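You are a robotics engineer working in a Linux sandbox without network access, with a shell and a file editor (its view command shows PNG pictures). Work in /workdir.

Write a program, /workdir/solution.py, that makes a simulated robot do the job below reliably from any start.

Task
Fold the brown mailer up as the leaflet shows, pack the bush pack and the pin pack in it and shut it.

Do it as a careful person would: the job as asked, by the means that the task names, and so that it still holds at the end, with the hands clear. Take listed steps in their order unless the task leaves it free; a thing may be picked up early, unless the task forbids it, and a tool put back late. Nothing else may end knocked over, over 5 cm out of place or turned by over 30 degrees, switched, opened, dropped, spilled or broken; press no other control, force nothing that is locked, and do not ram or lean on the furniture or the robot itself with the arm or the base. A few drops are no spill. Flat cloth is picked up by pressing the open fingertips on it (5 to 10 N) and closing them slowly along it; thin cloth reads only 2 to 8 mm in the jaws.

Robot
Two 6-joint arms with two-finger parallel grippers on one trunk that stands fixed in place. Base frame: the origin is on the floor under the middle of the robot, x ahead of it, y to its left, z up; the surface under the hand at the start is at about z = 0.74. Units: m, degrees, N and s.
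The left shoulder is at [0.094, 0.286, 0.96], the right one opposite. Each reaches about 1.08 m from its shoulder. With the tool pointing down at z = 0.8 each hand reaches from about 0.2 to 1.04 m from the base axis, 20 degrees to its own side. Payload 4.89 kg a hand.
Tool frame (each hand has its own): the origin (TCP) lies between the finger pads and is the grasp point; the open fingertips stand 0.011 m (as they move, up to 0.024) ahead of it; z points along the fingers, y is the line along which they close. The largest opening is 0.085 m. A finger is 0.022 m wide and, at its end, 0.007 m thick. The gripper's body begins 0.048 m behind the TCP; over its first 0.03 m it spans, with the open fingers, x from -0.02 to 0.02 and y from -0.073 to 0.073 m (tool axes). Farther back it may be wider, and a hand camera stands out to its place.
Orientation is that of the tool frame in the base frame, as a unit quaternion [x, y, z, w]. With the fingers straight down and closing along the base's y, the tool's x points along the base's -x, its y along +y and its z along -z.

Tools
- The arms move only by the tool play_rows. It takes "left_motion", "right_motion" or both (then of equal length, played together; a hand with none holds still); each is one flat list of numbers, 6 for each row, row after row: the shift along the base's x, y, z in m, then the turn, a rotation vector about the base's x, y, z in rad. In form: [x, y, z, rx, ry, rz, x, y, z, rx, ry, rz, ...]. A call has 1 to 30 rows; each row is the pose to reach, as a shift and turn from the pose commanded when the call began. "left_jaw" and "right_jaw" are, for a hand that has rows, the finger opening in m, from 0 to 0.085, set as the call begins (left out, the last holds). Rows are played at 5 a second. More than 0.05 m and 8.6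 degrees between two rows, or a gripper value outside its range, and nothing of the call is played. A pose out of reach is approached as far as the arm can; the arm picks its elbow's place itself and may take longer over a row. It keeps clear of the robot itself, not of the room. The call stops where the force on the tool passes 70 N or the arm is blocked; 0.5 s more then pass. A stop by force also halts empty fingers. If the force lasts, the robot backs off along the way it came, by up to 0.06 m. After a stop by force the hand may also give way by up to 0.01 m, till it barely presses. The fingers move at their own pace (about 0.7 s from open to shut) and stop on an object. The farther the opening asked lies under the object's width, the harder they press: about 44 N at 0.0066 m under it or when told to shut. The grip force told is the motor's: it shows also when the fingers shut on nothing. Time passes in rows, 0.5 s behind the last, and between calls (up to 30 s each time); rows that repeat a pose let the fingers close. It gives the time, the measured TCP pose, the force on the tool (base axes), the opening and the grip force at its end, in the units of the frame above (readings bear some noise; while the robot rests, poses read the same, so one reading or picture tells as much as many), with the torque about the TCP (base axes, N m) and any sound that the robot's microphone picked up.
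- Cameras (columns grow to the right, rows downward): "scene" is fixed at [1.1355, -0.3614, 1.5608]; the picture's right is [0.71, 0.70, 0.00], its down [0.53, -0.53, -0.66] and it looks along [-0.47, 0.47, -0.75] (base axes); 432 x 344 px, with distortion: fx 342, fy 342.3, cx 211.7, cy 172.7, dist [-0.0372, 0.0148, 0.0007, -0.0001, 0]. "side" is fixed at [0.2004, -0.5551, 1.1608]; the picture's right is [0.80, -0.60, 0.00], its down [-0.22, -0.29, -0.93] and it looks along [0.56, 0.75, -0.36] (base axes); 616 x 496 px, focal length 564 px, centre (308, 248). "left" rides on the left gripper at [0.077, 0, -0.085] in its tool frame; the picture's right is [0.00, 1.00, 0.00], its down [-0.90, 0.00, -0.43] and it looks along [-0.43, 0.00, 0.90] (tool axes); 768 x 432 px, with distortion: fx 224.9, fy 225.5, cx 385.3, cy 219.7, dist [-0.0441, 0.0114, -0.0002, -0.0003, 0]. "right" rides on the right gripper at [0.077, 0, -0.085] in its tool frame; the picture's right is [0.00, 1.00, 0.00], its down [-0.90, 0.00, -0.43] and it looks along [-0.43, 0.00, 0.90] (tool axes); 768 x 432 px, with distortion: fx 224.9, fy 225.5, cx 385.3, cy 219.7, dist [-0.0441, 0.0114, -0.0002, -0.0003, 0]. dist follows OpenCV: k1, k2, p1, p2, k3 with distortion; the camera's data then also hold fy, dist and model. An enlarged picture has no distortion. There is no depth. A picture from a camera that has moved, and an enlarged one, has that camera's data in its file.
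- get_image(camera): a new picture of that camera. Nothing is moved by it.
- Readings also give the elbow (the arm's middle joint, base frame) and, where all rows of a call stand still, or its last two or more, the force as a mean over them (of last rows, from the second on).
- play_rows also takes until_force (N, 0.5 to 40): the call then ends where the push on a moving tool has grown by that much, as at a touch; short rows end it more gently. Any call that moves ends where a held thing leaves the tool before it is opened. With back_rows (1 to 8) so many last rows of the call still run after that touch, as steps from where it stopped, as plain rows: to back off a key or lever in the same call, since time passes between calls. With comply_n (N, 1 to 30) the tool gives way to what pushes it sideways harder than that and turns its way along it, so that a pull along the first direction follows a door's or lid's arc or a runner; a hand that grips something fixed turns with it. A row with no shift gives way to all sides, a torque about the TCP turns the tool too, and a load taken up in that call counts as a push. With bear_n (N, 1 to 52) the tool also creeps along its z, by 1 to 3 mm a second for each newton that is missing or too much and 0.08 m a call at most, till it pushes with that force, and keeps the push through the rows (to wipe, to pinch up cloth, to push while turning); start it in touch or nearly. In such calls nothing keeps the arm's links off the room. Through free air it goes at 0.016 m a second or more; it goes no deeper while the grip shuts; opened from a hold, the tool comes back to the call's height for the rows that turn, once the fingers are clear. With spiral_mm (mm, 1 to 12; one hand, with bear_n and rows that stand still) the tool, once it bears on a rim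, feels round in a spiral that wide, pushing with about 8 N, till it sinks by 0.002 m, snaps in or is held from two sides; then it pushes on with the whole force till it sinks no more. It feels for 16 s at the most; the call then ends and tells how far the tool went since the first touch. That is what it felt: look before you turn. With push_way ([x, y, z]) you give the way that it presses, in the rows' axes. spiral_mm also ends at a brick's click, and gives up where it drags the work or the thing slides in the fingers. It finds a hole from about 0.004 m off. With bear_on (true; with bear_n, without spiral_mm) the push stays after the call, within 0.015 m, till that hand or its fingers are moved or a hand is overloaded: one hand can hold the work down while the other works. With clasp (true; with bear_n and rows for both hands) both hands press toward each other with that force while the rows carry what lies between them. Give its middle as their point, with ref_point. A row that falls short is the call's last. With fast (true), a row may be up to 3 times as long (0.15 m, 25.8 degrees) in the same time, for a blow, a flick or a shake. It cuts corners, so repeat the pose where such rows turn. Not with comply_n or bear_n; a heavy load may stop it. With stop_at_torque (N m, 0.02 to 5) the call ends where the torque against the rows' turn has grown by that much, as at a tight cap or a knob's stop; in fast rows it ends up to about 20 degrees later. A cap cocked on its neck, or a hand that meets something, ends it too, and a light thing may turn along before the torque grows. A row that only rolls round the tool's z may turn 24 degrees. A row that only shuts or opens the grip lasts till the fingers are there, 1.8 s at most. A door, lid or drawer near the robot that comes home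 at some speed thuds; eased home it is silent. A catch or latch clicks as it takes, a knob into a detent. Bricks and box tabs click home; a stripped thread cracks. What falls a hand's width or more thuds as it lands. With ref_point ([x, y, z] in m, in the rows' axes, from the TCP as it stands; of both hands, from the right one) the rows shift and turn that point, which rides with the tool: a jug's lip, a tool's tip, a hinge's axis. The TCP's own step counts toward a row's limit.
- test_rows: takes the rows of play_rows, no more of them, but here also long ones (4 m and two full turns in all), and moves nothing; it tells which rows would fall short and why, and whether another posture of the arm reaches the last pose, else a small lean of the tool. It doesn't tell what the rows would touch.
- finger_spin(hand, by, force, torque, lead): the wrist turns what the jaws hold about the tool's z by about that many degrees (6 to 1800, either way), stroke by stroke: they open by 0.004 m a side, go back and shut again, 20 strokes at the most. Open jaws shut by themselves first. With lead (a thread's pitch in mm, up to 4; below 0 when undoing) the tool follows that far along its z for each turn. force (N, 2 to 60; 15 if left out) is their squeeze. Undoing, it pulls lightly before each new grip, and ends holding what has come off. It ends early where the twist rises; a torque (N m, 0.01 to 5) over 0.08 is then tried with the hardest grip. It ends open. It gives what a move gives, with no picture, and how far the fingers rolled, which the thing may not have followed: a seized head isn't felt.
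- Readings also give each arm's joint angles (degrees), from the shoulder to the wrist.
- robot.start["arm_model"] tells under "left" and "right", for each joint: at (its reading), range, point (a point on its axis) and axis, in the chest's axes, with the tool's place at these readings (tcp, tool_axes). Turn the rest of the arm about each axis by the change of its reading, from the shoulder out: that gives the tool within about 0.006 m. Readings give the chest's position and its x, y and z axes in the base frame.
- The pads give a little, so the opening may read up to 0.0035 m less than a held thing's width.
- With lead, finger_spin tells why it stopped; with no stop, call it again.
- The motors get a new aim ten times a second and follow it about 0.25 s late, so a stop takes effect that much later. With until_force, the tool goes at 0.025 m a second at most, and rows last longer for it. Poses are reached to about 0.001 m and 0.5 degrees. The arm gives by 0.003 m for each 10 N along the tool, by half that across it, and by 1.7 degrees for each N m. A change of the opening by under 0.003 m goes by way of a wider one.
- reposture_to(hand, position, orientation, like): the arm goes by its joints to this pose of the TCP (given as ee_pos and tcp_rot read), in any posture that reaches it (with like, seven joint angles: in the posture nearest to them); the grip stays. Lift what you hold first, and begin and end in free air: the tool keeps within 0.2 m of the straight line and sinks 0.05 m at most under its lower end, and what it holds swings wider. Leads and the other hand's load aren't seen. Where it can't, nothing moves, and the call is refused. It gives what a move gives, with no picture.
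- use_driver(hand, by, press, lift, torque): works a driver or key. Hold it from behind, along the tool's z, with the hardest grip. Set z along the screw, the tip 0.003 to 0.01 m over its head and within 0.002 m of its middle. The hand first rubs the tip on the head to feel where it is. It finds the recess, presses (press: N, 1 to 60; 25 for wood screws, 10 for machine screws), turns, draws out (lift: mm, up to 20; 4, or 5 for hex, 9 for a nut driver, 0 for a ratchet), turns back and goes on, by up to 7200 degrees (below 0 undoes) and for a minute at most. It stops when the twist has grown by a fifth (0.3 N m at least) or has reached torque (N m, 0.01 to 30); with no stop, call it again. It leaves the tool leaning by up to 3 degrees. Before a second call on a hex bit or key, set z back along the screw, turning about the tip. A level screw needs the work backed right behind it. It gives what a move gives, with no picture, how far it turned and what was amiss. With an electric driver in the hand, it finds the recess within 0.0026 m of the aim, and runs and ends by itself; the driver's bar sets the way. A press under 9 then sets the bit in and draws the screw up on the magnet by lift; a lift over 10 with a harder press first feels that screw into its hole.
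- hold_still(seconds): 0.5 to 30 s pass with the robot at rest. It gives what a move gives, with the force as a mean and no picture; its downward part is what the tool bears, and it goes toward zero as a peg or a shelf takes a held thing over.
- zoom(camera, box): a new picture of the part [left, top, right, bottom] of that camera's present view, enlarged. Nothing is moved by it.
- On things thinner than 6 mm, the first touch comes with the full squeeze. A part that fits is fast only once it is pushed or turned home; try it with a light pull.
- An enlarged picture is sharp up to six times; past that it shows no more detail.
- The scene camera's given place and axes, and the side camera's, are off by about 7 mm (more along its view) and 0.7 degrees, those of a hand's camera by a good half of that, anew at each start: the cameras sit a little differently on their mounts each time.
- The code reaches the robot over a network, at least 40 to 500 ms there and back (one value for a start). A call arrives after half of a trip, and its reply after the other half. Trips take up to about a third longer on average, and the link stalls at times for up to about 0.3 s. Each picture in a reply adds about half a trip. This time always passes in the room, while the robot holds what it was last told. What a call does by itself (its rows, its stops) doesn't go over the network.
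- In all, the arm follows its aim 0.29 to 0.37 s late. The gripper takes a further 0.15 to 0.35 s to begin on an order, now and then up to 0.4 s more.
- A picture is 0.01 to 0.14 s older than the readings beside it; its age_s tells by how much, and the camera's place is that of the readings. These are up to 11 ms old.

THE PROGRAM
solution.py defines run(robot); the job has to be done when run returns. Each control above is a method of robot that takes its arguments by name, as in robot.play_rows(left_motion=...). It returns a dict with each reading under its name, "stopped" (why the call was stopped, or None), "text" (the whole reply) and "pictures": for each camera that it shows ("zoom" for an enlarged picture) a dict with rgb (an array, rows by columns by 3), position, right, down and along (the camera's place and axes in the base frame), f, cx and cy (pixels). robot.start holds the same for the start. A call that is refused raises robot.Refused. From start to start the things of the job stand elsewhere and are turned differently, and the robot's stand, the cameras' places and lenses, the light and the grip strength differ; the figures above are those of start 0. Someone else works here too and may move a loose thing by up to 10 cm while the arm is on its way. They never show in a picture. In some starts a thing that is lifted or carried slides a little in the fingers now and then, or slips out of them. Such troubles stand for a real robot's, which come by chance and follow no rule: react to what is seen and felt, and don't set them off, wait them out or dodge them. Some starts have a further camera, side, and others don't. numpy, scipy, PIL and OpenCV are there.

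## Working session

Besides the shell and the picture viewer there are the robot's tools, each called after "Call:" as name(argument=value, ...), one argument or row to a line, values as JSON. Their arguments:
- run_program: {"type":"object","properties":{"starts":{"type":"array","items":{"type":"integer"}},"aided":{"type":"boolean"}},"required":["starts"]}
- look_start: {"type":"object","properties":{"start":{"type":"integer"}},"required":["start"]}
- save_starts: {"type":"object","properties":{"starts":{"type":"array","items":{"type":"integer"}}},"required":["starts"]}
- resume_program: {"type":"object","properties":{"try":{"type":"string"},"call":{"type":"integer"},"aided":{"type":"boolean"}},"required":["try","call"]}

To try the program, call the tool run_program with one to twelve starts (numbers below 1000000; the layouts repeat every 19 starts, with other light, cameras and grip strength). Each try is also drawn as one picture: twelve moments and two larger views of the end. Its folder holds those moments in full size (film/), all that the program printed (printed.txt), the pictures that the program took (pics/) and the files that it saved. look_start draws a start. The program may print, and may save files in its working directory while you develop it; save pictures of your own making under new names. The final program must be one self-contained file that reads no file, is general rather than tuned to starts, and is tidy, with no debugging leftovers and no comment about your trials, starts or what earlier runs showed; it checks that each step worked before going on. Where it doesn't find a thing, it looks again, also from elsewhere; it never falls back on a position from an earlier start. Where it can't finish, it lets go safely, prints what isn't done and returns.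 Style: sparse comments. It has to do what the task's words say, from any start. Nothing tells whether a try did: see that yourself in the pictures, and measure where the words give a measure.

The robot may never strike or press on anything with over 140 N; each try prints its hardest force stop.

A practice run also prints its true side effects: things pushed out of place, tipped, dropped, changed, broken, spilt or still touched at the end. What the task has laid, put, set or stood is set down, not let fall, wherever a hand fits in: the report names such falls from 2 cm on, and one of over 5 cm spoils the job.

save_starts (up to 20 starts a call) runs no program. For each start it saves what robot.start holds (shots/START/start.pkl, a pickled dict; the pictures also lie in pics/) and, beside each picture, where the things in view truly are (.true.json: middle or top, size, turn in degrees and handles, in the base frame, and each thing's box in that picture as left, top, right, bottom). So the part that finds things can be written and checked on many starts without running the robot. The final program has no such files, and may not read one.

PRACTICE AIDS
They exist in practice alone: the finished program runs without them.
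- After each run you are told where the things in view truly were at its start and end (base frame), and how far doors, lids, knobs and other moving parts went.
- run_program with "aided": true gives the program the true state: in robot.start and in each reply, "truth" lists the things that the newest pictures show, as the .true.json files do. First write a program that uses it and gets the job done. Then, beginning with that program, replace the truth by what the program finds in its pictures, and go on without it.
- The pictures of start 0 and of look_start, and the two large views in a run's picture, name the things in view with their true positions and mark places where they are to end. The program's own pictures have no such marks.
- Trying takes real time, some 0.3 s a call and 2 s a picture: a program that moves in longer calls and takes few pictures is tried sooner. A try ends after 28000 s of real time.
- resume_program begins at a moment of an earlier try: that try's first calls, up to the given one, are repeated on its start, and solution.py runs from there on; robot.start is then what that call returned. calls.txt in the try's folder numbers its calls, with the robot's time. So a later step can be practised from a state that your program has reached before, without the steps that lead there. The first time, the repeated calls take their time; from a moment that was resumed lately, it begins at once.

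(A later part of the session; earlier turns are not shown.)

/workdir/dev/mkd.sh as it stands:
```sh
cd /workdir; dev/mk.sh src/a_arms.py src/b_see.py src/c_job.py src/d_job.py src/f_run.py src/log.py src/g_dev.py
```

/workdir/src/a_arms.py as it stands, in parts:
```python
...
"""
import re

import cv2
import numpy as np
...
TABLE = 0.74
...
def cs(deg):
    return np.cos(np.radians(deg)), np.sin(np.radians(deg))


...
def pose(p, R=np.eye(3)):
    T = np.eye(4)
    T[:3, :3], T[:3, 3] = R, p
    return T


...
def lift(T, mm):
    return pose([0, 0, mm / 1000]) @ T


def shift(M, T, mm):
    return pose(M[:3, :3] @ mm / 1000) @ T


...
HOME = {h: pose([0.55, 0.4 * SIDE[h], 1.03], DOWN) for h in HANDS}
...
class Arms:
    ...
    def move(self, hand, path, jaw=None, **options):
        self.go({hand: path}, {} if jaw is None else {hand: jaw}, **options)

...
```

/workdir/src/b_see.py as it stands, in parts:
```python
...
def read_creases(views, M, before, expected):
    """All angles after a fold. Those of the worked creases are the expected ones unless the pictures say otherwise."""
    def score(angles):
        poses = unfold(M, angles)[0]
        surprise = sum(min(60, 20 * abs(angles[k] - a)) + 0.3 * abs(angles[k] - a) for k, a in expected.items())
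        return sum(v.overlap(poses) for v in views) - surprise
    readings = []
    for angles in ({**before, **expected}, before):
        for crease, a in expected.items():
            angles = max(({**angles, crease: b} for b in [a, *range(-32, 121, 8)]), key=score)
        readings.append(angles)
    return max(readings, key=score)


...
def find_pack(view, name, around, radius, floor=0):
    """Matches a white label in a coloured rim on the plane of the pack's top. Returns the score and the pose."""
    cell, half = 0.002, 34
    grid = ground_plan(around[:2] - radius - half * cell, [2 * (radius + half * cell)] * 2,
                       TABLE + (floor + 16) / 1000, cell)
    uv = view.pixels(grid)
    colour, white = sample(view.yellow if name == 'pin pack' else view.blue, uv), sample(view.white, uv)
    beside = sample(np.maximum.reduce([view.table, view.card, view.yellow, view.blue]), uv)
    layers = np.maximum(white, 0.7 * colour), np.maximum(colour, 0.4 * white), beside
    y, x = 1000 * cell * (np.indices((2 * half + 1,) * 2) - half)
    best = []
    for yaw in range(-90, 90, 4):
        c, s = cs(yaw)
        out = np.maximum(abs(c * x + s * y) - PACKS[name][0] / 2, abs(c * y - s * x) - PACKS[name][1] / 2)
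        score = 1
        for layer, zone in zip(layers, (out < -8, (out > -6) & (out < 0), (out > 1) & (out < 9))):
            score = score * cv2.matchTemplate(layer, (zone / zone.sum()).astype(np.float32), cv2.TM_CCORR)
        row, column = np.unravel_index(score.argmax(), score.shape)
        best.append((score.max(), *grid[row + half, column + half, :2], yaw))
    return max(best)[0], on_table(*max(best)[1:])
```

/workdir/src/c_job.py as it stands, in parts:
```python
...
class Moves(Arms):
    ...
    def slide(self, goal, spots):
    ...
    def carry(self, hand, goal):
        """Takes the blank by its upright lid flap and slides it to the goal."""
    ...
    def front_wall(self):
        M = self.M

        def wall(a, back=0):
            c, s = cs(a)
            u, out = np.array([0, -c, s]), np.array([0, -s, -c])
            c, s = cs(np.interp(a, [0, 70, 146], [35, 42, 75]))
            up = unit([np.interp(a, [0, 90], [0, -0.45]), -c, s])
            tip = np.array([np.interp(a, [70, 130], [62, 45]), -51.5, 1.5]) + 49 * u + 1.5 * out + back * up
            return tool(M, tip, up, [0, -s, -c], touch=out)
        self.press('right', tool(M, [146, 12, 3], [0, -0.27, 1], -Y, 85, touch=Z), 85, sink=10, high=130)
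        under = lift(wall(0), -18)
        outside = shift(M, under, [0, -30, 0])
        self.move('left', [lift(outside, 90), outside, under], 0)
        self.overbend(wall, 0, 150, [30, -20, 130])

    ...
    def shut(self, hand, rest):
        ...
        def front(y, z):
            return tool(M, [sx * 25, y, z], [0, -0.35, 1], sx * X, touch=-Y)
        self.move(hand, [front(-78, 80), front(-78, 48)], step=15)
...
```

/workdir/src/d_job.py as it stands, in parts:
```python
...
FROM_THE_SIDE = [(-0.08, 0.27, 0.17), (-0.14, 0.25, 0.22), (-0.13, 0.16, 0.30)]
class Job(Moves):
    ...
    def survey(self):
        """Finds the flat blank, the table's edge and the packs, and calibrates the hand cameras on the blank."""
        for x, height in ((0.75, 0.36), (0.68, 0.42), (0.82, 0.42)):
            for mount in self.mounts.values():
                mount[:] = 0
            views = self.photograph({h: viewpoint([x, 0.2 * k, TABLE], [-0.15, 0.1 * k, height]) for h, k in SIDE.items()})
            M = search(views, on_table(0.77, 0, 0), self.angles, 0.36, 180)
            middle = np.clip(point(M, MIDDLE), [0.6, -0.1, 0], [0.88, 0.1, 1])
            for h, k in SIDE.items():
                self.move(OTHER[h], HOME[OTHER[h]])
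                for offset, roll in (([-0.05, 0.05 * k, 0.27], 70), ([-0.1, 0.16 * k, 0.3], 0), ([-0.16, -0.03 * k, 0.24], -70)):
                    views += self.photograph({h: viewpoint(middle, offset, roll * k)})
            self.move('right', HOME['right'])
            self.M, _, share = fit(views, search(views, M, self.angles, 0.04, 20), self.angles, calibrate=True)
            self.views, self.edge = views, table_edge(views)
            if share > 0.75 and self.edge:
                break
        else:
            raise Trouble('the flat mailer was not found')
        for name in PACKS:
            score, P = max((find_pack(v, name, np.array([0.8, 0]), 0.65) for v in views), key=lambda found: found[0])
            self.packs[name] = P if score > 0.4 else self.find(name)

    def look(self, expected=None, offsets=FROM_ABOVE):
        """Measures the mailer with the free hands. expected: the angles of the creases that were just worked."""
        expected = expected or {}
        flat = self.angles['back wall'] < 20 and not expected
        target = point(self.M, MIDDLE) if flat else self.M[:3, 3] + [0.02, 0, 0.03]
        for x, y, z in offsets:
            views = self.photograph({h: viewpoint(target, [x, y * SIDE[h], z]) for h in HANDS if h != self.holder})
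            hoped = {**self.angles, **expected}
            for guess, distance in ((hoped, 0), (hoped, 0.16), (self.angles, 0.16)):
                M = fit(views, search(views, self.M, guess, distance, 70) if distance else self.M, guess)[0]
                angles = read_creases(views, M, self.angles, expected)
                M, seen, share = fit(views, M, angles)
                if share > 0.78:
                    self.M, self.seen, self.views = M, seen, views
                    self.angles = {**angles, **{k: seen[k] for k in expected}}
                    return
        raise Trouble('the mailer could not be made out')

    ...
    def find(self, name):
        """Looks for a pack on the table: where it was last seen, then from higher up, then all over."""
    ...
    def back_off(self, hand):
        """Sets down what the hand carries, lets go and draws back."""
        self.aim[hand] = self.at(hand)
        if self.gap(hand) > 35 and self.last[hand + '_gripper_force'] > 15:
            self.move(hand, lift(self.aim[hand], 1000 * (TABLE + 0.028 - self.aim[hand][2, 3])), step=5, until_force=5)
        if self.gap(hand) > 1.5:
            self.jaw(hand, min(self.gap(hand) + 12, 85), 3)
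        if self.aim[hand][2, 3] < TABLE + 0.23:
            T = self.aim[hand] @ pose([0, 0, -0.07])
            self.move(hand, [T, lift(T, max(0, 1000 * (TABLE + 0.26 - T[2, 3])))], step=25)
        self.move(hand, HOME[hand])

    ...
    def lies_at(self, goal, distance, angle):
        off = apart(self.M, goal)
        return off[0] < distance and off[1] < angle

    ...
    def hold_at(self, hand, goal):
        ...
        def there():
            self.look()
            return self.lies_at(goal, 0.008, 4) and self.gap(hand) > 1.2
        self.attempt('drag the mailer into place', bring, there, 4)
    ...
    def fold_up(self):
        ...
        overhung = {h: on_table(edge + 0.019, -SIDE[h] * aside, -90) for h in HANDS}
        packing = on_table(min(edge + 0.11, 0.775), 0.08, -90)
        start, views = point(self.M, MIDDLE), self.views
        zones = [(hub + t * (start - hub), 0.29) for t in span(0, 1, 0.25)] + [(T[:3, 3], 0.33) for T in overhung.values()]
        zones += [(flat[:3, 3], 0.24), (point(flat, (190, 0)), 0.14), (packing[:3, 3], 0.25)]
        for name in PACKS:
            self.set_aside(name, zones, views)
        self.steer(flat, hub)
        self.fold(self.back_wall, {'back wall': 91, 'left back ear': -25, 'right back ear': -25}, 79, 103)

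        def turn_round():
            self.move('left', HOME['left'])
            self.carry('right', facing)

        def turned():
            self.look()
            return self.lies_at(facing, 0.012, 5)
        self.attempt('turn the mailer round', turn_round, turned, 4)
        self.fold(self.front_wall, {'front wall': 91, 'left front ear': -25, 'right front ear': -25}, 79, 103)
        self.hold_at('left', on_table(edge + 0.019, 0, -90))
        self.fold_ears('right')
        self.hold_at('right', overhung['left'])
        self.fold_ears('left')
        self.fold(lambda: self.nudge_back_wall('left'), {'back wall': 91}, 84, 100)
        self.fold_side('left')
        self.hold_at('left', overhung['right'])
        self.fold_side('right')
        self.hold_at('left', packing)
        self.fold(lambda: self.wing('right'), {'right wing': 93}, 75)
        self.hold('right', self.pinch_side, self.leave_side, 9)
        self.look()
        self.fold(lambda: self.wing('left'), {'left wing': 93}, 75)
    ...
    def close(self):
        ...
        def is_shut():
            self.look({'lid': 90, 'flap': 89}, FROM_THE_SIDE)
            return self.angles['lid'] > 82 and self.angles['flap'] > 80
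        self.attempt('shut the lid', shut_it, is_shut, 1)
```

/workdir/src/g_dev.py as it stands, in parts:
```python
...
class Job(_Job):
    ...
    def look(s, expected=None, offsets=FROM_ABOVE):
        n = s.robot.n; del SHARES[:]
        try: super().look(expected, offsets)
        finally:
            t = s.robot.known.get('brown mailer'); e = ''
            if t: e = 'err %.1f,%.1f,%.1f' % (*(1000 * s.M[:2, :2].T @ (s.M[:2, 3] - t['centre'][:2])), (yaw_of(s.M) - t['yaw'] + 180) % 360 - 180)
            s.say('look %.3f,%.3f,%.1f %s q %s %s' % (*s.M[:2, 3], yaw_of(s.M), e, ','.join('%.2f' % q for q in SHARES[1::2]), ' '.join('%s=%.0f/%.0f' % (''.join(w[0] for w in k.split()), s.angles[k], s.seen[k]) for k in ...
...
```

View /workdir/pics/s.png

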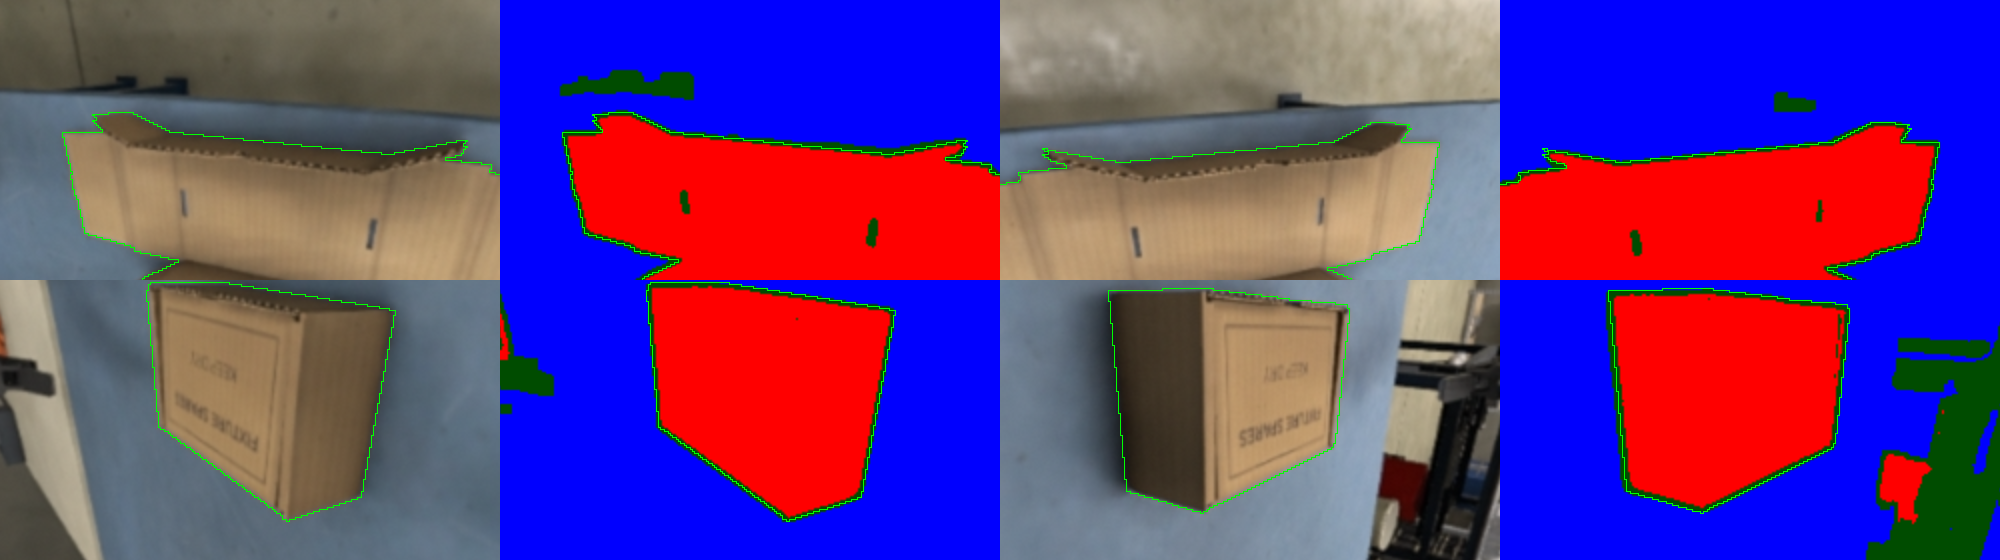

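```bash
cd /workdir; python3 - <<'E'
def sub(f,*pairs):
    s=open(f).read()
    for a,b in pairs:
        assert s.count(a)==1,(f,a,s.count(a)); s=s.replace(a,b)
    open(f,'w').write(s)
open('dev/ed.py','w').write('''def sub(f,*pairs):
    s=open('/workdir/src/'+f).read()
    for a,b in pairs:
        assert s.count(a)==1,(f,a,s.count(a)); s=s.replace(a,b)
    open('/workdir/src/'+f,'w').write(s)
''')
sub('src/b_see.py',("[a, *range(-32, 121, 8)]","[a, *range(-32, max(a, 50), 8)]"),
 ("around[:2] - radius - half * cell, [2 * (radius + half * cell)] * 2,\n                       TABLE","around[:2] - margin, 2 * margin, TABLE"),
 ("    cell, half = 0.002, 34\n","    cell, half = 0.002, 34\n    margin = np.full(2, half * cell) + radius\n"))
sub('src/c_job.py',("c, s = cs(np.interp(a, [0, 70, 146], [35, 42, 75]))","c, s = cs(np.interp(a, [0, 70, 146], [40, 42, 75]))"),
 ("outside = shift(M, under, [0, -30, 0])","outside = shift(M, under, [0, -24, 0])"),
 ("[sx * 25, y, z], [0, -0.35, 1]","[-sx * 25, y, z], [0, -0.35, 1]"))
sub('src/d_job.py',
("""            score, P = max((find_pack(v, name, np.array([0.8, 0]), 0.65) for v in views), key=lambda found: found[0])
            self.packs[name] = P if score > 0.4 else self.find(name)
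""","""            found = (find_pack(v, name, np.array([self.edge + 0.22, 0]), [0.2, 0.65]) for v in views)
            P = next((P for score, P in found if score > 0.45), None)
            self.packs[name] = self.find(name) if P is None else P
"""),
("""for k in expected}}
                    return
""","""for k in expected}}
                    return angles
"""),
("""            self.look({'lid': 90, 'flap': 89}, FROM_THE_SIDE)
            return self.angles['lid'] > 82 and self.angles['flap'] > 80
""","""            angles = self.look({'lid': 90, 'flap': 89}, FROM_THE_SIDE)
            return angles['lid'] > 85 and angles['flap'] > 75
"""),
("-25}, 79, 103)\n\n","-25}, 79)\n\n"),("-25}, 79, 103)\n","-25}, 79)\n"),("84, 100)","84)"),
("""            self.move('left', HOME['left'])
            self.carry('right', facing)
""","""            if self.lies_at(facing, 0.04, 12):
                self.slide(facing, {'left': (-181, 0), 'right': (181, 0)})
            else:
                self.move('left', HOME['left'])
                self.carry('right', facing)
"""),
("self.lies_at(facing, 0.012, 5)","self.lies_at(facing, 0.006, 3)"),("turn_round, turned, 4)","turn_round, turned, 6)"),
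("self.lies_at(goal, 0.008, 4)","self.lies_at(goal, 0.005, 3)"),
("""            T = self.aim[hand] @ pose([0, 0, -0.07])
            self.move(hand, [T, lift(T, max(0, 1000 * (TABLE + 0.26 - T[2, 3])))], step=25)
""","""            with suppress(Stopped):
                self.move(hand, self.aim[hand] @ pose([0, 0, -0.07]), step=25)
            T = self.aim[hand]
            self.move(hand, pose([max(T[0, 3], 0.5), T[1, 3], TABLE + 0.3], T[:3, :3]), step=25)
"""))
sub('src/a_arms.py',("import re\n","import re\nfrom contextlib import suppress\n"))
sub('src/g_dev.py',("try: super().look(","try: return super().look("))
E
sh dev/mkd.sh; python3 dev/lg.py 032_start216 286 330 n | cut -c1-190
```

```text
286 hold bw=84 fw=90 llw=92 lwt=91 l=-18 rbe=89 rfe=89 riw=90 rlw=91 row=90 rwt=89 tf=49  
287 pinch_side lfe=89  
288 pinch_side liw=88  
289 pinch_side  bro[.76,.074,.742] -90 pin[.76,.074,.751] 91 bus[.761,.072,.767] -89 r p86,-31,60 F-1,1,-0 g9.5 
290 lid_forward lbe=89 bro[.76,.075,.741] -90 pin[.761,.074,.751] 91 l p-75,128,122 F0,-0,-0 g0.0 e3,1,0 
291 lid_forward bw=91 l=20 tf=43 bro[.759,.075,.742] -89 pin[.759,.074,.751] 91 bus[.76,.072,.767] -88 l p-71,29,156 F-0,2,2 g0.0 
292 lid_forward l=3 bro[.76,.074,.742] -90 pin[.76,.074,.751] 91 bus[.761,.072,.767] -89 
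293 photograph  bro[.76,.074,.741] -90 
295 shut  bro[.76,.074,.742] -90 
296 shut l=7 tf=109 bro[.76,.075,.742] -90 l p11,33,167 F3,-1,5 g50.9 
297 shut tf=121 bro[.76,.075,.741] -90 l p11,29,164 F1,-1,4 g34.1 
300 backstop l=5 tf=123  
302 shut l=58 tf=118 bro[.761,.074,.741] -90 pin[.761,.073,.751] 91 bus[.762,.072,.767] -89 l p12,-36,104 F-1,-4,5 g35.0 
303 shut l=69 tf=104  l p11,-28,105 F-0,-1,4 g33.5 
304 shut l=66 bro[.75,.074,.741] -90 pin[.751,.073,.751] 91 bus[.752,.072,.767] -88 
305 shut l=86 tf=93  l p11,-44,81 F0,-1,3 g61.4 
308 shut l=91 tf=88  l p12,-34,81 F-2,-1,5 g0.0 
311 shut  bro[.764,.072,.741] -94 pin[.764,.071,.751] 86 bus[.765,.07,.767] -93 l p-24,-65,67 F-2,-5,2 g0.0 
312 shut  bro[.762,.072,.741] -95 pin[.763,.072,.751] 86 bus[.763,.07,.767] -93 
313 shut  pin[.763,.071,.751] 86 bus[.763,.07,.767] -94 r p194,11,191 F-0,-1,0 g0.0 e3,1,1 
314 photograph low=90  
```

Call:
run_program(
  starts=[229,231,234,238,240,241,243,244],
  aided=true,
)

```text
start 229: the program ran to its end; ended at 787 s after 351 calls; force stops 0; side effects: none; picture: runs/033_start229/film.png
truly, at the start (base frame, m): brown mailer middle [0.737, 0.139, 0.741], turned -61.0 degrees; bush pack middle [0.821, 0.425, 0.748], turned -103.0 degrees; brown mailer inside top [0.74, 0.141, 0.743], turned -61.0 degrees; pin pack middle [0.69, -0.103, 0.748], turned 148.0 degrees; brown mailer right front ear middle [0.719, 0.007, 0.741], turned to -0.0 degrees (shut 90.0, open 0.0); brown mailer left inner wall middle [0.65, 0.299, 0.741], turned to -0.0 degrees (shut 90.0, open 0.0); brown mailer left wall top middle [0.665, 0.271, 0.741], turned to -0.0 degrees (shut 90.0, open 0.0); brown mailer left outer wall middle [0.681, 0.243, 0.741],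 turned to -0.0 degrees (shut 90.0, open 0.0); brown mailer right inner wall middle [0.824, -0.02, 0.741], turned to -0.0 degrees (shut 90.0, open 0.0); brown mailer right wall top middle [0.809, 0.008, 0.741], turned to -0.0 degrees (shut 90.0, open 0.0); brown mailer left front ear middle [0.616, 0.196, 0.741], turned to -0.0 degrees (shut 90.0, open 0.0); brown mailer right outer wall middle [0.793, 0.036, 0.741], turned to -0.0 degrees (shut 90.0, open 0.0); brown mailer left back ear middle [0.755, 0.272, 0.741], turned to 0.0 degrees (shut 90.0, open 0.0); brown mailer front wall middle [0.666, 0.101, 0.741], turned to 0.0 degrees (shut 90.0, open 0.0); brown mailer left lid wing middle [0.83, 0.302, 0.741], turned to 0.0 degrees (shut 90.0, open 0.0); brown mailer right back ear middle [0.858, 0.083, 0.741], turned to 0.0 degrees (shut 90.0, open 0.0)
truly, at the end (base frame, m): brown mailer middle [0.662, 0.081, 0.741], turned -90.0 degrees; bush pack middle [0.661, 0.084, 0.767], turned -91.0 degrees; brown mailer inside top [0.666, 0.081, 0.743], turned -90.0 degrees; pin pack middle [0.661, 0.081, 0.751], turned 90.0 degrees; brown mailer left wall top middle [0.661, 0.166, 0.799], turned to 92.7 degrees (shut 90.0, open 0.0); brown mailer left front ear middle [0.632, 0.166, 0.769], turned to 89.4 degrees (shut 90.0, open 0.0); brown mailer left outer wall middle [0.661, 0.17, 0.771], turned to 89.5 degrees (shut 90.0, open 0.0); brown mailer left inner wall middle [0.661, 0.162, 0.771], turned to 86.5 degrees (shut 90.0, open 0.0); brown mailer left lid wing middle [0.663, 0.157, 0.776], turned to 92.5 degrees (shut 90.0, open 0.0); brown mailer left back ear middle [0.69, 0.166, 0.769], turned to 89.4 degrees (shut 90.0, open 0.0); brown mailer lid middle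 [0.662, 0.081, 0.797], turned to 91.9 degrees (shut 90.0, open 0.0); brown mailer front wall middle [0.61, 0.081, 0.77], turned to 89.7 degrees (shut 90.0, open 0.0); brown mailer tuck flap middle [0.613, 0.081, 0.769], turned to 87.6 degrees (shut 90.0, open 0.0); brown mailer back wall middle [0.713, 0.081, 0.771], turned to 90.7 degrees (shut 90.0, open 0.0)
truly, parts that move: brown mailer right front ear turns from 90 (shut) to 0 (open) degrees: -0 at the start, -38.6 to 158.7 on the way, 89.4 at the end; brown mailer left inner wall turns from 90 (shut) to 0 (open) degrees: -0 at the start, -0 to 108.5 on the way, 86.5 at the end; brown mailer left wall top turns from 90 (shut) to 0 (open) degrees: -0 at the start, -0 to 99.1 on the way, 92.7 at the end; brown mailer left outer wall turns from 90 (shut) to 0 (open) degrees: -0 at the start, -1.5 to 90.4 on the way, 89.5 at the end; brown mailer right inner wall turns from 90 (shut) to 0 (open) degrees: -0 at the start, -0 to 108.4 on the way, 87.4 at the end; brown mailer right wall top turns from 90 (shut) to 0 (open) degrees: -0 at the start, -0.1 to 99.1 on the way, 91.9 at the end; brown mailer left front ear turns from 90 (shut) to 0 (open) degrees: -0 at the start, -38.6 to 157.2 on the way, 89.4 at the end; brown mailer right outer wall turns from 90 (shut) to 0 (open) degrees: -0 at the start, -0 to 90.4 on the way, 89.5 at the end
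retry 269 pack the pin pack

start 231: the program ran to its end; ended at 748 s after 327 calls; force stops 0; side effects: none; picture: runs/033_start231/film.png
truly, at the start (base frame, m): brown mailer middle [0.713, 0.04, 0.741], turned -105.0 degrees; bush pack middle [0.731, 0.39, 0.748], turned -113.0 degrees; brown mailer inside top [0.716, 0.039, 0.743], turned -105.0 degrees; pin pack middle [0.693, -0.322, 0.748], turned -40.0 degrees; brown mailer left inner wall middle [0.759, 0.215, 0.741], turned to -0.0 degrees (shut 90.0, open 0.0); brown mailer right inner wall middle [0.667, -0.135, 0.741], turned to -0.0 degrees (shut 90.0, open 0.0); brown mailer left front ear middle [0.663, 0.164, 0.741], turned to -0.0 degrees (shut 90.0, open 0.0); brown mailer left wall top middle [0.751, 0.185, 0.741], turned to -0.0 degrees (shut 90.0, open 0.0); brown mailer right wall top middle [0.675, -0.105, 0.741], turned to -0.0 degrees (shut 90.0, open 0.0); brown mailer right front ear middle [0.609, -0.044, 0.741], turned to -0.0 degrees (shut 90.0, open 0.0); brown mailer left outer wall middle [0.742, 0.154, 0.741], turned to -0.0 degrees (shut 90.0, open 0.0); brown mailer right outer wall middle [0.683, -0.074, 0.741], turned to -0.0 degrees (shut 90.0, open 0.0); brown mailer right back ear middle [0.762, -0.084, 0.741], turned to 0.0 degrees (shut 90.0, open 0.0); brown mailer left back ear middle [0.816, 0.124, 0.741], turned to 0.0 degrees (shut 90.0, open 0.0); brown mailer front wall middle [0.635, 0.06, 0.741], turned to 0.0 degrees (shut 90.0, open 0.0); brown mailer right lid wing middle [0.842, -0.096, 0.741], turned to 0.0 degrees (shut 90.0, open 0.0)
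truly, at the end (base frame, m): brown mailer middle [0.713, 0.08, 0.741], turned -90.0 degrees; bush pack middle [0.713, 0.08, 0.767], turned -89.0 degrees; brown mailer inside top [0.717, 0.08, 0.743], turned -90.0 degrees; pin pack middle [0.711, 0.078, 0.751], turned -91.0 degrees; brown mailer left wall top middle [0.713, 0.165, 0.799], turned to 91.6 degrees (shut 90.0, open 0.0); brown mailer left front ear middle [0.684, 0.165, 0.769], turned to 89.5 degrees (shut 90.0, open 0.0); brown mailer left outer wall middle [0.713, 0.168, 0.771], turned to 89.5 degrees (shut 90.0, open 0.0); brown mailer left inner wall middle [0.713, 0.161, 0.771], turned to 87.7 degrees (shut 90.0, open 0.0); brown mailer left lid wing middle [0.715, 0.155, 0.776], turned to 94.7 degrees (shut 90.0, open 0.0); brown mailer left back ear middle [0.742, 0.165, 0.769], turned to 89.4 degrees (shut 90.0, open 0.0); brown mailer front wall middle [0.662, 0.079, 0.77], turned to 91.0 degrees (shut 90.0, open 0.0); brown mailer tuck flap middle [0.665, 0.079, 0.769], turned to 86.4 degrees (shut 90.0, open 0.0); brown mailer lid middle [0.715, 0.08, 0.797], turned to 93.0 degrees (shut 90.0, open 0.0)
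truly, parts that move: brown mailer left inner wall turns from 90 (shut) to 0 (open) degrees: -0 at the start, -0 to 108.9 on the way, 87.7 at the end; brown mailer right inner wall turns from 90 (shut) to 0 (open) degrees: -0 at the start, -0 to 109.8 on the way, 87.7 at the end; brown mailer left front ear turns from 90 (shut) to 0 (open) degrees: -0 at the start, -40.8 to 155.1 on the way, 89.5 at the end; brown mailer left wall top turns from 90 (shut) to 0 (open) degrees: -0 at the start, -0.1 to 99.1 on the way, 91.6 at the end; brown mailer right wall top turns from 90 (shut) to 0 (open) degrees: -0 at the start, -0.1 to 98.8 on the way, 91.6 at the end; brown mailer right front ear turns from 90 (shut) to 0 (open) degrees: -0 at the start, -40.8 to 154.8 on the way, 89.4 at the end; brown mailer left outer wall turns from 90 (shut) to 0 (open) degrees: -0 at the start, -1.5 to 90.4 on the way, 89.5 at the end; brown mailer right outer wall turns from 90 (shut) to 0 (open) degrees: -0 at the start, -0 to 90.4 on the way, 89.5 at the end
retry 93 turn the mailer round
retry 238 fold the flap

start 234: the program ran to its end; ended at 447 s after 192 calls; force stops 0; side effects: none; picture: runs/033_start234/film.png
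truly, at the start (base frame, m): brown mailer middle [0.71, 0.037, 0.741], turned 128.0 degrees; bush pack middle [0.682, 0.317, 0.748], turned -108.0 degrees; brown mailer inside top [0.706, 0.034, 0.743], turned 128.0 degrees; pin pack middle [0.822, -0.2, 0.748], turned 179.0 degrees; brown mailer left lid wing middle [0.644, -0.139, 0.741], turned to 0.0 degrees (shut 90.0, open 0.0); brown mailer tuck flap middle [0.525, -0.108, 0.741], turned to -0.0 degrees (shut 90.0, open 0.0); brown mailer left back ear middle [0.713, -0.097, 0.741], turned to 0.0 degrees (shut 90.0, open 0.0); brown mailer lid middle [0.584, -0.062, 0.741], turned to -0.0 degrees (shut 90.0, open 0.0); brown mailer back wall middle [0.646, -0.013, 0.741], turned to -0.0 degrees (shut 90.0, open 0.0); brown mailer left wall top middle [0.802, -0.081, 0.741], turned to -0.0 degrees (shut 90.0, open 0.0); brown mailer left inner wall middle [0.821, -0.106, 0.741], turned to -0.0 degrees (shut 90.0, open 0.0); brown mailer left outer wall middle [0.782, -0.056, 0.741], turned to -0.0 degrees (shut 90.0, open 0.0); brown mailer right inner wall middle [0.598, 0.18, 0.741], turned to 0.0 degrees (shut 90.0, open 0.0); brown mailer right front ear middle [0.706, 0.17, 0.741], turned to -0.0 degrees (shut 90.0, open 0.0); brown mailer right lid wing middle [0.523, 0.016, 0.741], turned to 0.0 degrees (shut 90.0, open 0.0); brown mailer right wall top middle [0.617, 0.155, 0.741], turned to -0.0 degrees (shut 90.0, open 0.0)
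truly, at the end (base frame, m): brown mailer middle [0.573, -0.069, 0.741], turned -94.0 degrees; bush pack middle [0.729, 0.377, 0.748], turned -109.0 degrees; brown mailer inside top [0.577, -0.069, 0.743], turned -94.0 degrees; pin pack middle [0.831, -0.375, 0.748], turned 177.0 degrees; brown mailer right lid wing middle [0.624, -0.171, 0.85], turned to 0.1 degrees (shut 90.0, open 0.0); brown mailer right inner wall middle [0.562, -0.249, 0.756], turned to 1.0 degrees (shut 90.0, open 0.0); brown mailer right wall top middle [0.564, -0.218, 0.75], turned to 1.0 degrees (shut 90.0, open 0.0); brown mailer tuck flap middle [0.633, -0.073, 0.924], turned to 0.8 degrees (shut 90.0, open 0.0); brown mailer right outer wall middle [0.566, -0.186, 0.746], turned to 8.1 degrees (shut 90.0, open 0.0); brown mailer right back ear middle [0.598, -0.157, 0.77], turned to 86.8 degrees (shut 90.0, open 0.0); brown mailer right front ear middle [0.538, -0.152, 0.769], turned to 90.0 degrees (shut 90.0, open 0.0); brown mailer lid middle [0.63, -0.073, 0.849], turned to 0.2 degrees (shut 90.0, open 0.0); brown mailer left wall top middle [0.581, 0.056, 0.79], turned to 34.9 degrees (shut 90.0, open 0.0); brown mailer front wall middle [0.521, -0.066, 0.77], turned to 89.0 degrees (shut 90.0, open 0.0); brown mailer back wall middle [0.626, -0.073, 0.771], turned to 87.0 degrees (shut 90.0, open 0.0); brown mailer left lid wing middle [0.636, 0.025, 0.85], turned to 1.3 degrees (shut 90.0, open 0.0)
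truly, parts that move: brown mailer left lid wing turns from 90 (shut) to 0 (open) degrees: 0 at the start, 0 to 6 on the way, 1.3 at the end; brown mailer tuck flap turns from 90 (shut) to 0 (open) degrees: -0 at the start, -4 to 0.9 on the way, 0.8 at the end; brown mailer left back ear turns from 90 (shut) to 0 (open) degrees: 0 at the start, -48.2 to 151.9 on the way, 88.4 at the end; brown mailer lid turns from 90 (shut) to 0 (open) degrees: -0 at the start, -13.4 to 7.5 on the way, 0.2 at the end; brown mailer back wall turns from 90 (shut) to 0 (open) degrees: -0 at the start, -0 to 153.4 on the way, 87 at the end; brown mailer left wall top turns from 90 (shut) to 0 (open) degrees: -0 at the start, -0.1 to 75.9 on the way, 34.9 at the end; brown mailer left inner wall turns from 90 (shut) to 0 (open) degrees: -0 at the start, -0 to 121.8 on the way, 68.8 at the end; brown mailer left outer wall turns from 90 (shut) to 0 (open) degrees: -0 at the start, -1.2 to 90.4 on the way, 87.5 at the end
Not done: folding the mailer, packing it, shutting it (the mailer could not be made out).

start 238: the program ran to its end; ended at 822 s after 349 calls; force stops 0; side effects: none; picture: runs/033_start238/film.png
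truly, at the start (base frame, m): brown mailer middle [0.757, -0.049, 0.741], turned -174.0 degrees; bush pack middle [0.718, 0.342, 0.748], turned -164.0 degrees; brown mailer inside top [0.757, -0.053, 0.743], turned -174.0 degrees; pin pack middle [0.676, -0.416, 0.748], turned 25.0 degrees; brown mailer right lid wing middle [0.676, -0.218, 0.741], turned to 0.0 degrees (shut 90.0, open 0.0); brown mailer right back ear middle [0.658, -0.139, 0.741], turned to 0.0 degrees (shut 90.0, open 0.0); brown mailer right front ear middle [0.642, 0.019, 0.741], turned to -0.0 degrees (shut 90.0, open 0.0); brown mailer right inner wall middle [0.576, -0.068, 0.741], turned to -0.0 degrees (shut 90.0, open 0.0); brown mailer right wall top middle [0.608, -0.065, 0.741], turned to -0.0 degrees (shut 90.0, open 0.0); brown mailer lid middle [0.773, -0.208, 0.741], turned to -0.0 degrees (shut 90.0, open 0.0); brown mailer tuck flap middle [0.781, -0.282, 0.741], turned to -0.0 degrees (shut 90.0, open 0.0); brown mailer right outer wall middle [0.64, -0.061, 0.741], turned to -0.0 degrees (shut 90.0, open 0.0); brown mailer front wall middle [0.748, 0.031, 0.741], turned to 0.0 degrees (shut 90.0, open 0.0); brown mailer back wall middle [0.765, -0.129, 0.741], turned to -0.0 degrees (shut 90.0, open 0.0); brown mailer left front ear middle [0.855, 0.041, 0.741], turned to -0.0 degrees (shut 90.0, open 0.0); brown mailer left lid wing middle [0.871, -0.198, 0.741], turned to 0.0 degrees (shut 90.0, open 0.0)
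truly, at the end (base frame, m): brown mailer middle [0.658, 0.083, 0.741], turned -88.0 degrees; bush pack middle [0.658, 0.089, 0.767], turned -89.0 degrees; brown mailer inside top [0.662, 0.084, 0.743], turned -88.0 degrees; pin pack middle [0.659, 0.085, 0.751], turned 92.0 degrees; brown mailer left wall top middle [0.656, 0.169, 0.799], turned to 92.4 degrees (shut 90.0, open 0.0); brown mailer left front ear middle [0.627, 0.168, 0.769], turned to 89.4 degrees (shut 90.0, open 0.0); brown mailer left outer wall middle [0.656, 0.172, 0.771], turned to 89.5 degrees (shut 90.0, open 0.0); brown mailer left inner wall middle [0.656, 0.165, 0.771], turned to 86.9 degrees (shut 90.0, open 0.0); brown mailer left lid wing middle [0.658, 0.16, 0.776], turned to 92.1 degrees (shut 90.0, open 0.0); brown mailer left back ear middle [0.685, 0.169, 0.769], turned to 89.4 degrees (shut 90.0, open 0.0); brown mailer lid middle [0.66, 0.084, 0.797], turned to 92.5 degrees (shut 90.0, open 0.0); brown mailer front wall middle [0.607, 0.082, 0.77], turned to 90.5 degrees (shut 90.0, open 0.0); brown mailer tuck flap middle [0.61, 0.082, 0.77], turned to 86.9 degrees (shut 90.0, open 0.0); brown mailer back wall middle [0.71, 0.085, 0.771], turned to 90.0 degrees (shut 90.0, open 0.0)
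truly, parts that move: brown mailer right lid wing turns from 90 (shut) to 0 (open) degrees: 0 at the start, 0 to 163 on the way, 93.9 at the end; brown mailer right back ear turns from 90 (shut) to 0 (open) degrees: 0 at the start, -49 to 152.4 on the way, 89.4 at the end; brown mailer right front ear turns from 90 (shut) to 0 (open) degrees: -0 at the start, -48.4 to 157.1 on the way, 89.4 at the end; brown mailer right inner wall turns from 90 (shut) to 0 (open) degrees: -0 at the start, -0 to 109.1 on the way, 88 at the end; brown mailer right wall top turns from 90 (shut) to 0 (open) degrees: -0 at the start, -0.1 to 99.2 on the way, 91.3 at the end; brown mailer lid turns from 90 (shut) to 0 (open) degrees: -0 at the start, -40.3 to 92.7 on the way, 92.5 at the end; brown mailer tuck flap turns from 90 (shut) to 0 (open) degrees: -0 at the start, -4.1 to 118.2 on the way, 86.9 at the end; brown mailer right outer wall turns from 90 (shut) to 0 (open) degrees: -0 at the start, -0 to 90.4 on the way, 89.5 at the end

start 240: the program ran to its end; ended at 797 s after 356 calls; force stops 0; side effects: pin pack was let fall 4 cm into its place; picture: runs/033_start240/film.png
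truly, at the start (base frame, m): brown mailer middle [0.788, -0.073, 0.741], turned 147.0 degrees; bush pack middle [0.756, 0.189, 0.748], turned -138.0 degrees; brown mailer inside top [0.785, -0.076, 0.743], turned 147.0 degrees; pin pack middle [0.821, -0.334, 0.748], turned 164.0 degrees; brown mailer tuck flap middle [0.66, -0.269, 0.741], turned to -0.0 degrees (shut 90.0, open 0.0); brown mailer right inner wall middle [0.636, 0.026, 0.741], turned to -0.0 degrees (shut 90.0, open 0.0); brown mailer right lid wing middle [0.618, -0.153, 0.741], turned to 0.0 degrees (shut 90.0, open 0.0); brown mailer lid middle [0.701, -0.206, 0.741], turned to -0.0 degrees (shut 90.0, open 0.0); brown mailer right wall top middle [0.662, 0.009, 0.741], turned to -0.0 degrees (shut 90.0, open 0.0); brown mailer right outer wall middle [0.689, -0.009, 0.741], turned to -0.0 degrees (shut 90.0, open 0.0); brown mailer left lid wing middle [0.783, -0.26, 0.741], turned to 0.0 degrees (shut 90.0, open 0.0); brown mailer right front ear middle [0.741, 0.052, 0.741], turned to -0.0 degrees (shut 90.0, open 0.0); brown mailer right back ear middle [0.654, -0.08, 0.741], turned to 0.0 degrees (shut 90.0, open 0.0); brown mailer back wall middle [0.744, -0.14, 0.741], turned to -0.0 degrees (shut 90.0, open 0.0); brown mailer left back ear middle [0.834, -0.198, 0.741], turned to 0.0 degrees (shut 90.0, open 0.0)
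truly, at the end (base frame, m): brown mailer middle [0.712, 0.082, 0.741], turned -89.0 degrees; bush pack middle [0.713, 0.084, 0.767], turned -89.0 degrees; brown mailer inside top [0.716, 0.082, 0.743], turned -89.0 degrees; pin pack middle [0.714, 0.083, 0.751], turned 88.0 degrees; brown mailer left wall top middle [0.711, 0.168, 0.8], turned to 90.4 degrees (shut 90.0, open 0.0); brown mailer left front ear middle [0.681, 0.167, 0.769], turned to 89.4 degrees (shut 90.0, open 0.0); brown mailer left outer wall middle [0.711, 0.171, 0.771], turned to 89.5 degrees (shut 90.0, open 0.0); brown mailer left inner wall middle [0.711, 0.164, 0.771], turned to 88.9 degrees (shut 90.0, open 0.0); brown mailer left lid wing middle [0.712, 0.158, 0.776], turned to 94.4 degrees (shut 90.0, open 0.0); brown mailer left back ear middle [0.739, 0.168, 0.769], turned to 89.5 degrees (shut 90.0, open 0.0); brown mailer front wall middle [0.66, 0.081, 0.77], turned to 89.2 degrees (shut 90.0, open 0.0); brown mailer lid middle [0.712, 0.082, 0.797], turned to 91.3 degrees (shut 90.0, open 0.0); brown mailer tuck flap middle [0.663, 0.081, 0.769], turned to 88.2 degrees (shut 90.0, open 0.0)
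truly, parts that move: brown mailer tuck flap turns from 90 (shut) to 0 (open) degrees: -0 at the start, -4.6 to 118.2 on the way, 88.2 at the end; brown mailer right inner wall turns from 90 (shut) to 0 (open) degrees: -0 at the start, -0 to 108.7 on the way, 87.7 at the end; brown mailer right lid wing turns from 90 (shut) to 0 (open) degrees: 0 at the start, 0 to 161.1 on the way, 92.7 at the end; brown mailer lid turns from 90 (shut) to 0 (open) degrees: -0 at the start, -40.5 to 91.4 on the way, 91.3 at the end; brown mailer right wall top turns from 90 (shut) to 0 (open) degrees: -0 at the start, -0.1 to 99 on the way, 91.6 at the end; brown mailer right outer wall turns from 90 (shut) to 0 (open) degrees: -0 at the start, -0 to 90.4 on the way, 89.5 at the end; brown mailer left lid wing turns from 90 (shut) to 0 (open) degrees: 0 at the start, 0 to 163.5 on the way, 94.4 at the end; brown mailer right front ear turns from 90 (shut) to 0 (open) degrees: -0 at the start, -32.3 to 156.7 on the way, 89.4 at the end
retry 49 set the bush pack aside
retry 131 turn the mailer round

start 241: the program ran to its end; ended at 815 s after 327 calls; force stops 0; side effects: none; picture: runs/033_start241/film.png
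truly, at the start (base frame, m): brown mailer middle [0.788, 0.138, 0.741], turned -62.0 degrees; bush pack middle [0.756, 0.429, 0.748], turned 78.0 degrees; brown mailer inside top [0.792, 0.14, 0.743], turned -62.0 degrees; pin pack middle [0.748, -0.245, 0.748], turned 168.0 degrees; brown mailer left inner wall middle [0.703, 0.298, 0.741], turned to -0.0 degrees (shut 90.0, open 0.0); brown mailer left wall top middle [0.718, 0.27, 0.741], turned to -0.0 degrees (shut 90.0, open 0.0); brown mailer left front ear middle [0.668, 0.196, 0.741], turned to -0.0 degrees (shut 90.0, open 0.0); brown mailer right front ear middle [0.769, 0.006, 0.741], turned to -0.0 degrees (shut 90.0, open 0.0); brown mailer left outer wall middle [0.733, 0.242, 0.741], turned to -0.0 degrees (shut 90.0, open 0.0); brown mailer right inner wall middle [0.874, -0.022, 0.741], turned to -0.0 degrees (shut 90.0, open 0.0); brown mailer right wall top middle [0.859, 0.006, 0.741], turned to -0.0 degrees (shut 90.0, open 0.0); brown mailer right outer wall middle [0.844, 0.034, 0.741], turned to -0.0 degrees (shut 90.0, open 0.0); brown mailer left back ear middle [0.808, 0.27, 0.741], turned to 0.0 degrees (shut 90.0, open 0.0); brown mailer front wall middle [0.718, 0.1, 0.741], turned to 0.0 degrees (shut 90.0, open 0.0); brown mailer left lid wing middle [0.883, 0.3, 0.741], turned to 0.0 degrees (shut 90.0, open 0.0); brown mailer right back ear middle [0.909, 0.08, 0.741], turned to 0.0 degrees (shut 90.0, open 0.0)
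truly, at the end (base frame, m): brown mailer middle [0.708, 0.082, 0.741], turned -90.0 degrees; bush pack middle [0.708, 0.08, 0.767], turned 90.0 degrees; brown mailer inside top [0.712, 0.082, 0.743], turned -90.0 degrees; pin pack middle [0.709, 0.078, 0.751], turned 90.0 degrees; brown mailer left wall top middle [0.708, 0.167, 0.799], turned to 92.6 degrees (shut 90.0, open 0.0); brown mailer left front ear middle [0.68, 0.167, 0.769], turned to 89.5 degrees (shut 90.0, open 0.0); brown mailer left outer wall middle [0.708, 0.171, 0.771], turned to 89.5 degrees (shut 90.0, open 0.0); brown mailer left inner wall middle [0.708, 0.163, 0.771], turned to 86.6 degrees (shut 90.0, open 0.0); brown mailer left lid wing middle [0.711, 0.158, 0.776], turned to 93.1 degrees (shut 90.0, open 0.0); brown mailer left back ear middle [0.738, 0.167, 0.769], turned to 89.4 degrees (shut 90.0, open 0.0); brown mailer front wall middle [0.657, 0.082, 0.77], turned to 91.1 degrees (shut 90.0, open 0.0); brown mailer lid middle [0.71, 0.082, 0.797], turned to 93.1 degrees (shut 90.0, open 0.0); brown mailer tuck flap middle [0.66, 0.082, 0.769], turned to 86.3 degrees (shut 90.0, open 0.0)
truly, parts that move: brown mailer left inner wall turns from 90 (shut) to 0 (open) degrees: -0 at the start, -0 to 109 on the way, 86.6 at the end; brown mailer left wall top turns from 90 (shut) to 0 (open) degrees: -0 at the start, -0 to 99.1 on the way, 92.6 at the end; brown mailer left front ear turns from 90 (shut) to 0 (open) degrees: -0 at the start, -37.7 to 160.5 on the way, 89.5 at the end; brown mailer right front ear turns from 90 (shut) to 0 (open) degrees: -0 at the start, -37.7 to 155.2 on the way, 89.5 at the end; brown mailer left outer wall turns from 90 (shut) to 0 (open)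 degrees: -0 at the start, -1.7 to 90.4 on the way, 89.5 at the end; brown mailer right inner wall turns from 90 (shut) to 0 (open) degrees: -0 at the start, -0 to 109.1 on the way, 87.7 at the end; brown mailer right wall top turns from 90 (shut) to 0 (open) degrees: -0 at the start, -0 to 99.3 on the way, 91.6 at the end; brown mailer right outer wall turns from 90 (shut) to 0 (open) degrees: -0 at the start, -0 to 90.4 on the way, 89.5 at the end

start 243: the program ran to its end; ended at 832 s after 319 calls; force stops 0; side effects: none; picture: runs/033_start243/film.png
truly, at the start (base frame, m): brown mailer middle [0.757, 0.074, 0.741], turned 127.0 degrees; bush pack middle [0.843, 0.38, 0.748], turned -105.0 degrees; brown mailer inside top [0.754, 0.072, 0.743], turned 127.0 degrees; pin pack middle [0.802, -0.225, 0.748], turned -161.0 degrees
truly, at the end (base frame, m): brown mailer middle [0.706, 0.08, 0.741], turned -90.0 degrees; bush pack middle [0.705, 0.084, 0.767], turned -89.0 degrees; brown mailer inside top [0.71, 0.08, 0.743], turned -90.0 degrees; pin pack middle [0.707, 0.081, 0.751], turned -90.0 degrees; brown mailer left wall top middle [0.705, 0.165, 0.8], turned to 89.5 degrees (shut 90.0, open 0.0); brown mailer left front ear middle [0.677, 0.165, 0.769], turned to 89.5 degrees (shut 90.0, open 0.0); brown mailer left outer wall middle [0.705, 0.168, 0.771], turned to 89.5 degrees (shut 90.0, open 0.0); brown mailer left inner wall middle [0.706, 0.161, 0.771], turned to 89.8 degrees (shut 90.0, open 0.0); brown mailer left lid wing middle [0.708, 0.156, 0.776], turned to 91.8 degrees (shut 90.0, open 0.0); brown mailer left back ear middle [0.735, 0.165, 0.769], turned to 89.4 degrees (shut 90.0, open 0.0);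 brown mailer front wall middle [0.655, 0.079, 0.77], turned to 91.1 degrees (shut 90.0, open 0.0); brown mailer lid middle [0.708, 0.08, 0.797], turned to 93.2 degrees (shut 90.0, open 0.0); brown mailer tuck flap middle [0.658, 0.08, 0.769], turned to 86.2 degrees (shut 90.0, open 0.0)
truly, parts that move: brown mailer right inner wall turns from 90 (shut) to 0 (open) degrees: 0 at the start, 0 to 107.8 on the way, 90 at the end; brown mailer right wall top turns from 90 (shut) to 0 (open) degrees: -0 at the start, -0.2 to 99.3 on the way, 89.3 at the end; brown mailer right front ear turns from 90 (shut) to 0 (open) degrees: -0 at the start, -39.3 to 156 on the way, 89.5 at the end; brown mailer right outer wall turns from 90 (shut) to 0 (open) degrees: -0 at the start, -0 to 90.4 on the way, 89.5 at the end; brown mailer left lid wing turns from 90 (shut) to 0 (open) degrees: 0 at the start, 0 to 158.2 on the way, 91.8 at the end; brown mailer right back ear turns from 90 (shut) to 0 (open) degrees: 0 at the start, -51.2 to 151.9 on the way, 89.4 at the end; brown mailer front wall turns from 90 (shut) to 0 (open) degrees: 0 at the start, 0 to 151.4 on the way, 91.1 at the end; brown mailer left back ear turns from 90 (shut) to 0 (open) degrees: 0 at the start, -51.2 to 155.2 on the way, 89.4 at the end

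start 244: the program ran to its end; ended at 922 s after 349 calls; force stops 0; side effects: none; picture: runs/033_start244/film.png
truly, at the start (base frame, m): brown mailer middle [0.804, 0.004, 0.741], turned 178.0 degrees; bush pack middle [0.667, 0.22, 0.748], turned 46.0 degrees; brown mailer inside top [0.803, 0.0, 0.743], turned 178.0 degrees; pin pack middle [0.637, -0.276, 0.748], turned -24.0 degrees; brown mailer right lid wing middle [0.7, -0.152, 0.741], turned to 0.0 degrees (shut 90.0, open 0.0); brown mailer tuck flap middle [0.795, -0.23, 0.741], turned to -0.0 degrees (shut 90.0, open 0.0); brown mailer lid middle [0.798, -0.155, 0.741], turned to -0.0 degrees (shut 90.0, open 0.0); brown mailer right back ear middle [0.693, -0.071, 0.741], turned to 0.0 degrees (shut 90.0, open 0.0); brown mailer back wall middle [0.801, -0.076, 0.741], turned to -0.0 degrees (shut 90.0, open 0.0); brown mailer right front ear middle [0.699, 0.088, 0.741], turned to -0.0 degrees (shut 90.0, open 0.0); brown mailer right inner wall middle [0.622, 0.011, 0.741], turned to -0.0 degrees (shut 90.0, open 0.0); brown mailer left lid wing middle [0.896, -0.159, 0.741], turned to 0.0 degrees (shut 90.0, open 0.0); brown mailer right wall top middle [0.654, 0.01, 0.741], turned to -0.0 degrees (shut 90.0, open 0.0); brown mailer right outer wall middle [0.686, 0.009, 0.741], turned to -0.0 degrees (shut 90.0, open 0.0)
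truly, at the end (base frame, m): brown mailer middle [0.66, 0.078, 0.741], turned -91.0 degrees; bush pack middle [0.66, 0.08, 0.767], turned 90.0 degrees; brown mailer inside top [0.664, 0.078, 0.743], turned -91.0 degrees; pin pack middle [0.661, 0.077, 0.751], turned -91.0 degrees; brown mailer left wall top middle [0.661, 0.163, 0.799], turned to 93.5 degrees (shut 90.0, open 0.0); brown mailer left front ear middle [0.632, 0.163, 0.769], turned to 89.4 degrees (shut 90.0, open 0.0); brown mailer left outer wall middle [0.661, 0.167, 0.771], turned to 89.5 degrees (shut 90.0, open 0.0); brown mailer left inner wall middle [0.661, 0.159, 0.771], turned to 85.8 degrees (shut 90.0, open 0.0); brown mailer left lid wing middle [0.662, 0.154, 0.776], turned to 93.3 degrees (shut 90.0, open 0.0); brown mailer left back ear middle [0.69, 0.163, 0.769], turned to 89.5 degrees (shut 90.0, open 0.0); brown mailer lid middle [0.661, 0.078, 0.797], turned to 91.6 degrees (shut 90.0, open 0.0); brown mailer front wall middle [0.609, 0.078, 0.77], turned to 89.4 degrees (shut 90.0, open 0.0); brown mailer tuck flap middle [0.612, 0.078, 0.769], turned to 87.9 degrees (shut 90.0, open 0.0); brown mailer back wall middle [0.711, 0.078, 0.771], turned to 91.0 degrees (shut 90.0, open 0.0)
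truly, parts that move: brown mailer right lid wing turns from 90 (shut) to 0 (open) degrees: 0 at the start, 0 to 158.4 on the way, 91.8 at the end; brown mailer tuck flap turns from 90 (shut) to 0 (open) degrees: -0 at the start, -4.5 to 118.4 on the way, 87.9 at the end; brown mailer lid turns from 90 (shut) to 0 (open) degrees: -0 at the start, -39.8 to 91.6 on the way, 91.6 at the end; brown mailer right back ear turns from 90 (shut) to 0 (open) degrees: 0 at the start, -54.1 to 152.6 on the way, 89.5 at the end; brown mailer back wall turns from 90 (shut) to 0 (open) degrees: -0 at the start, -0.1 to 155.1 on the way, 91 at the end; brown mailer right front ear turns from 90 (shut) to 0 (open) degrees: -0 at the start, -36.6 to 155.3 on the way, 89.4 at the end; brown mailer right inner wall turns from 90 (shut) to 0 (open) degrees: -0 at the start, -0 to 108 on the way, 87.6 at the end; brown mailer left lid wing turns from 90 (shut) to 0 (open) degrees: 0 at the start, 0 to 160.8 on the way, 93.3 at the end
```

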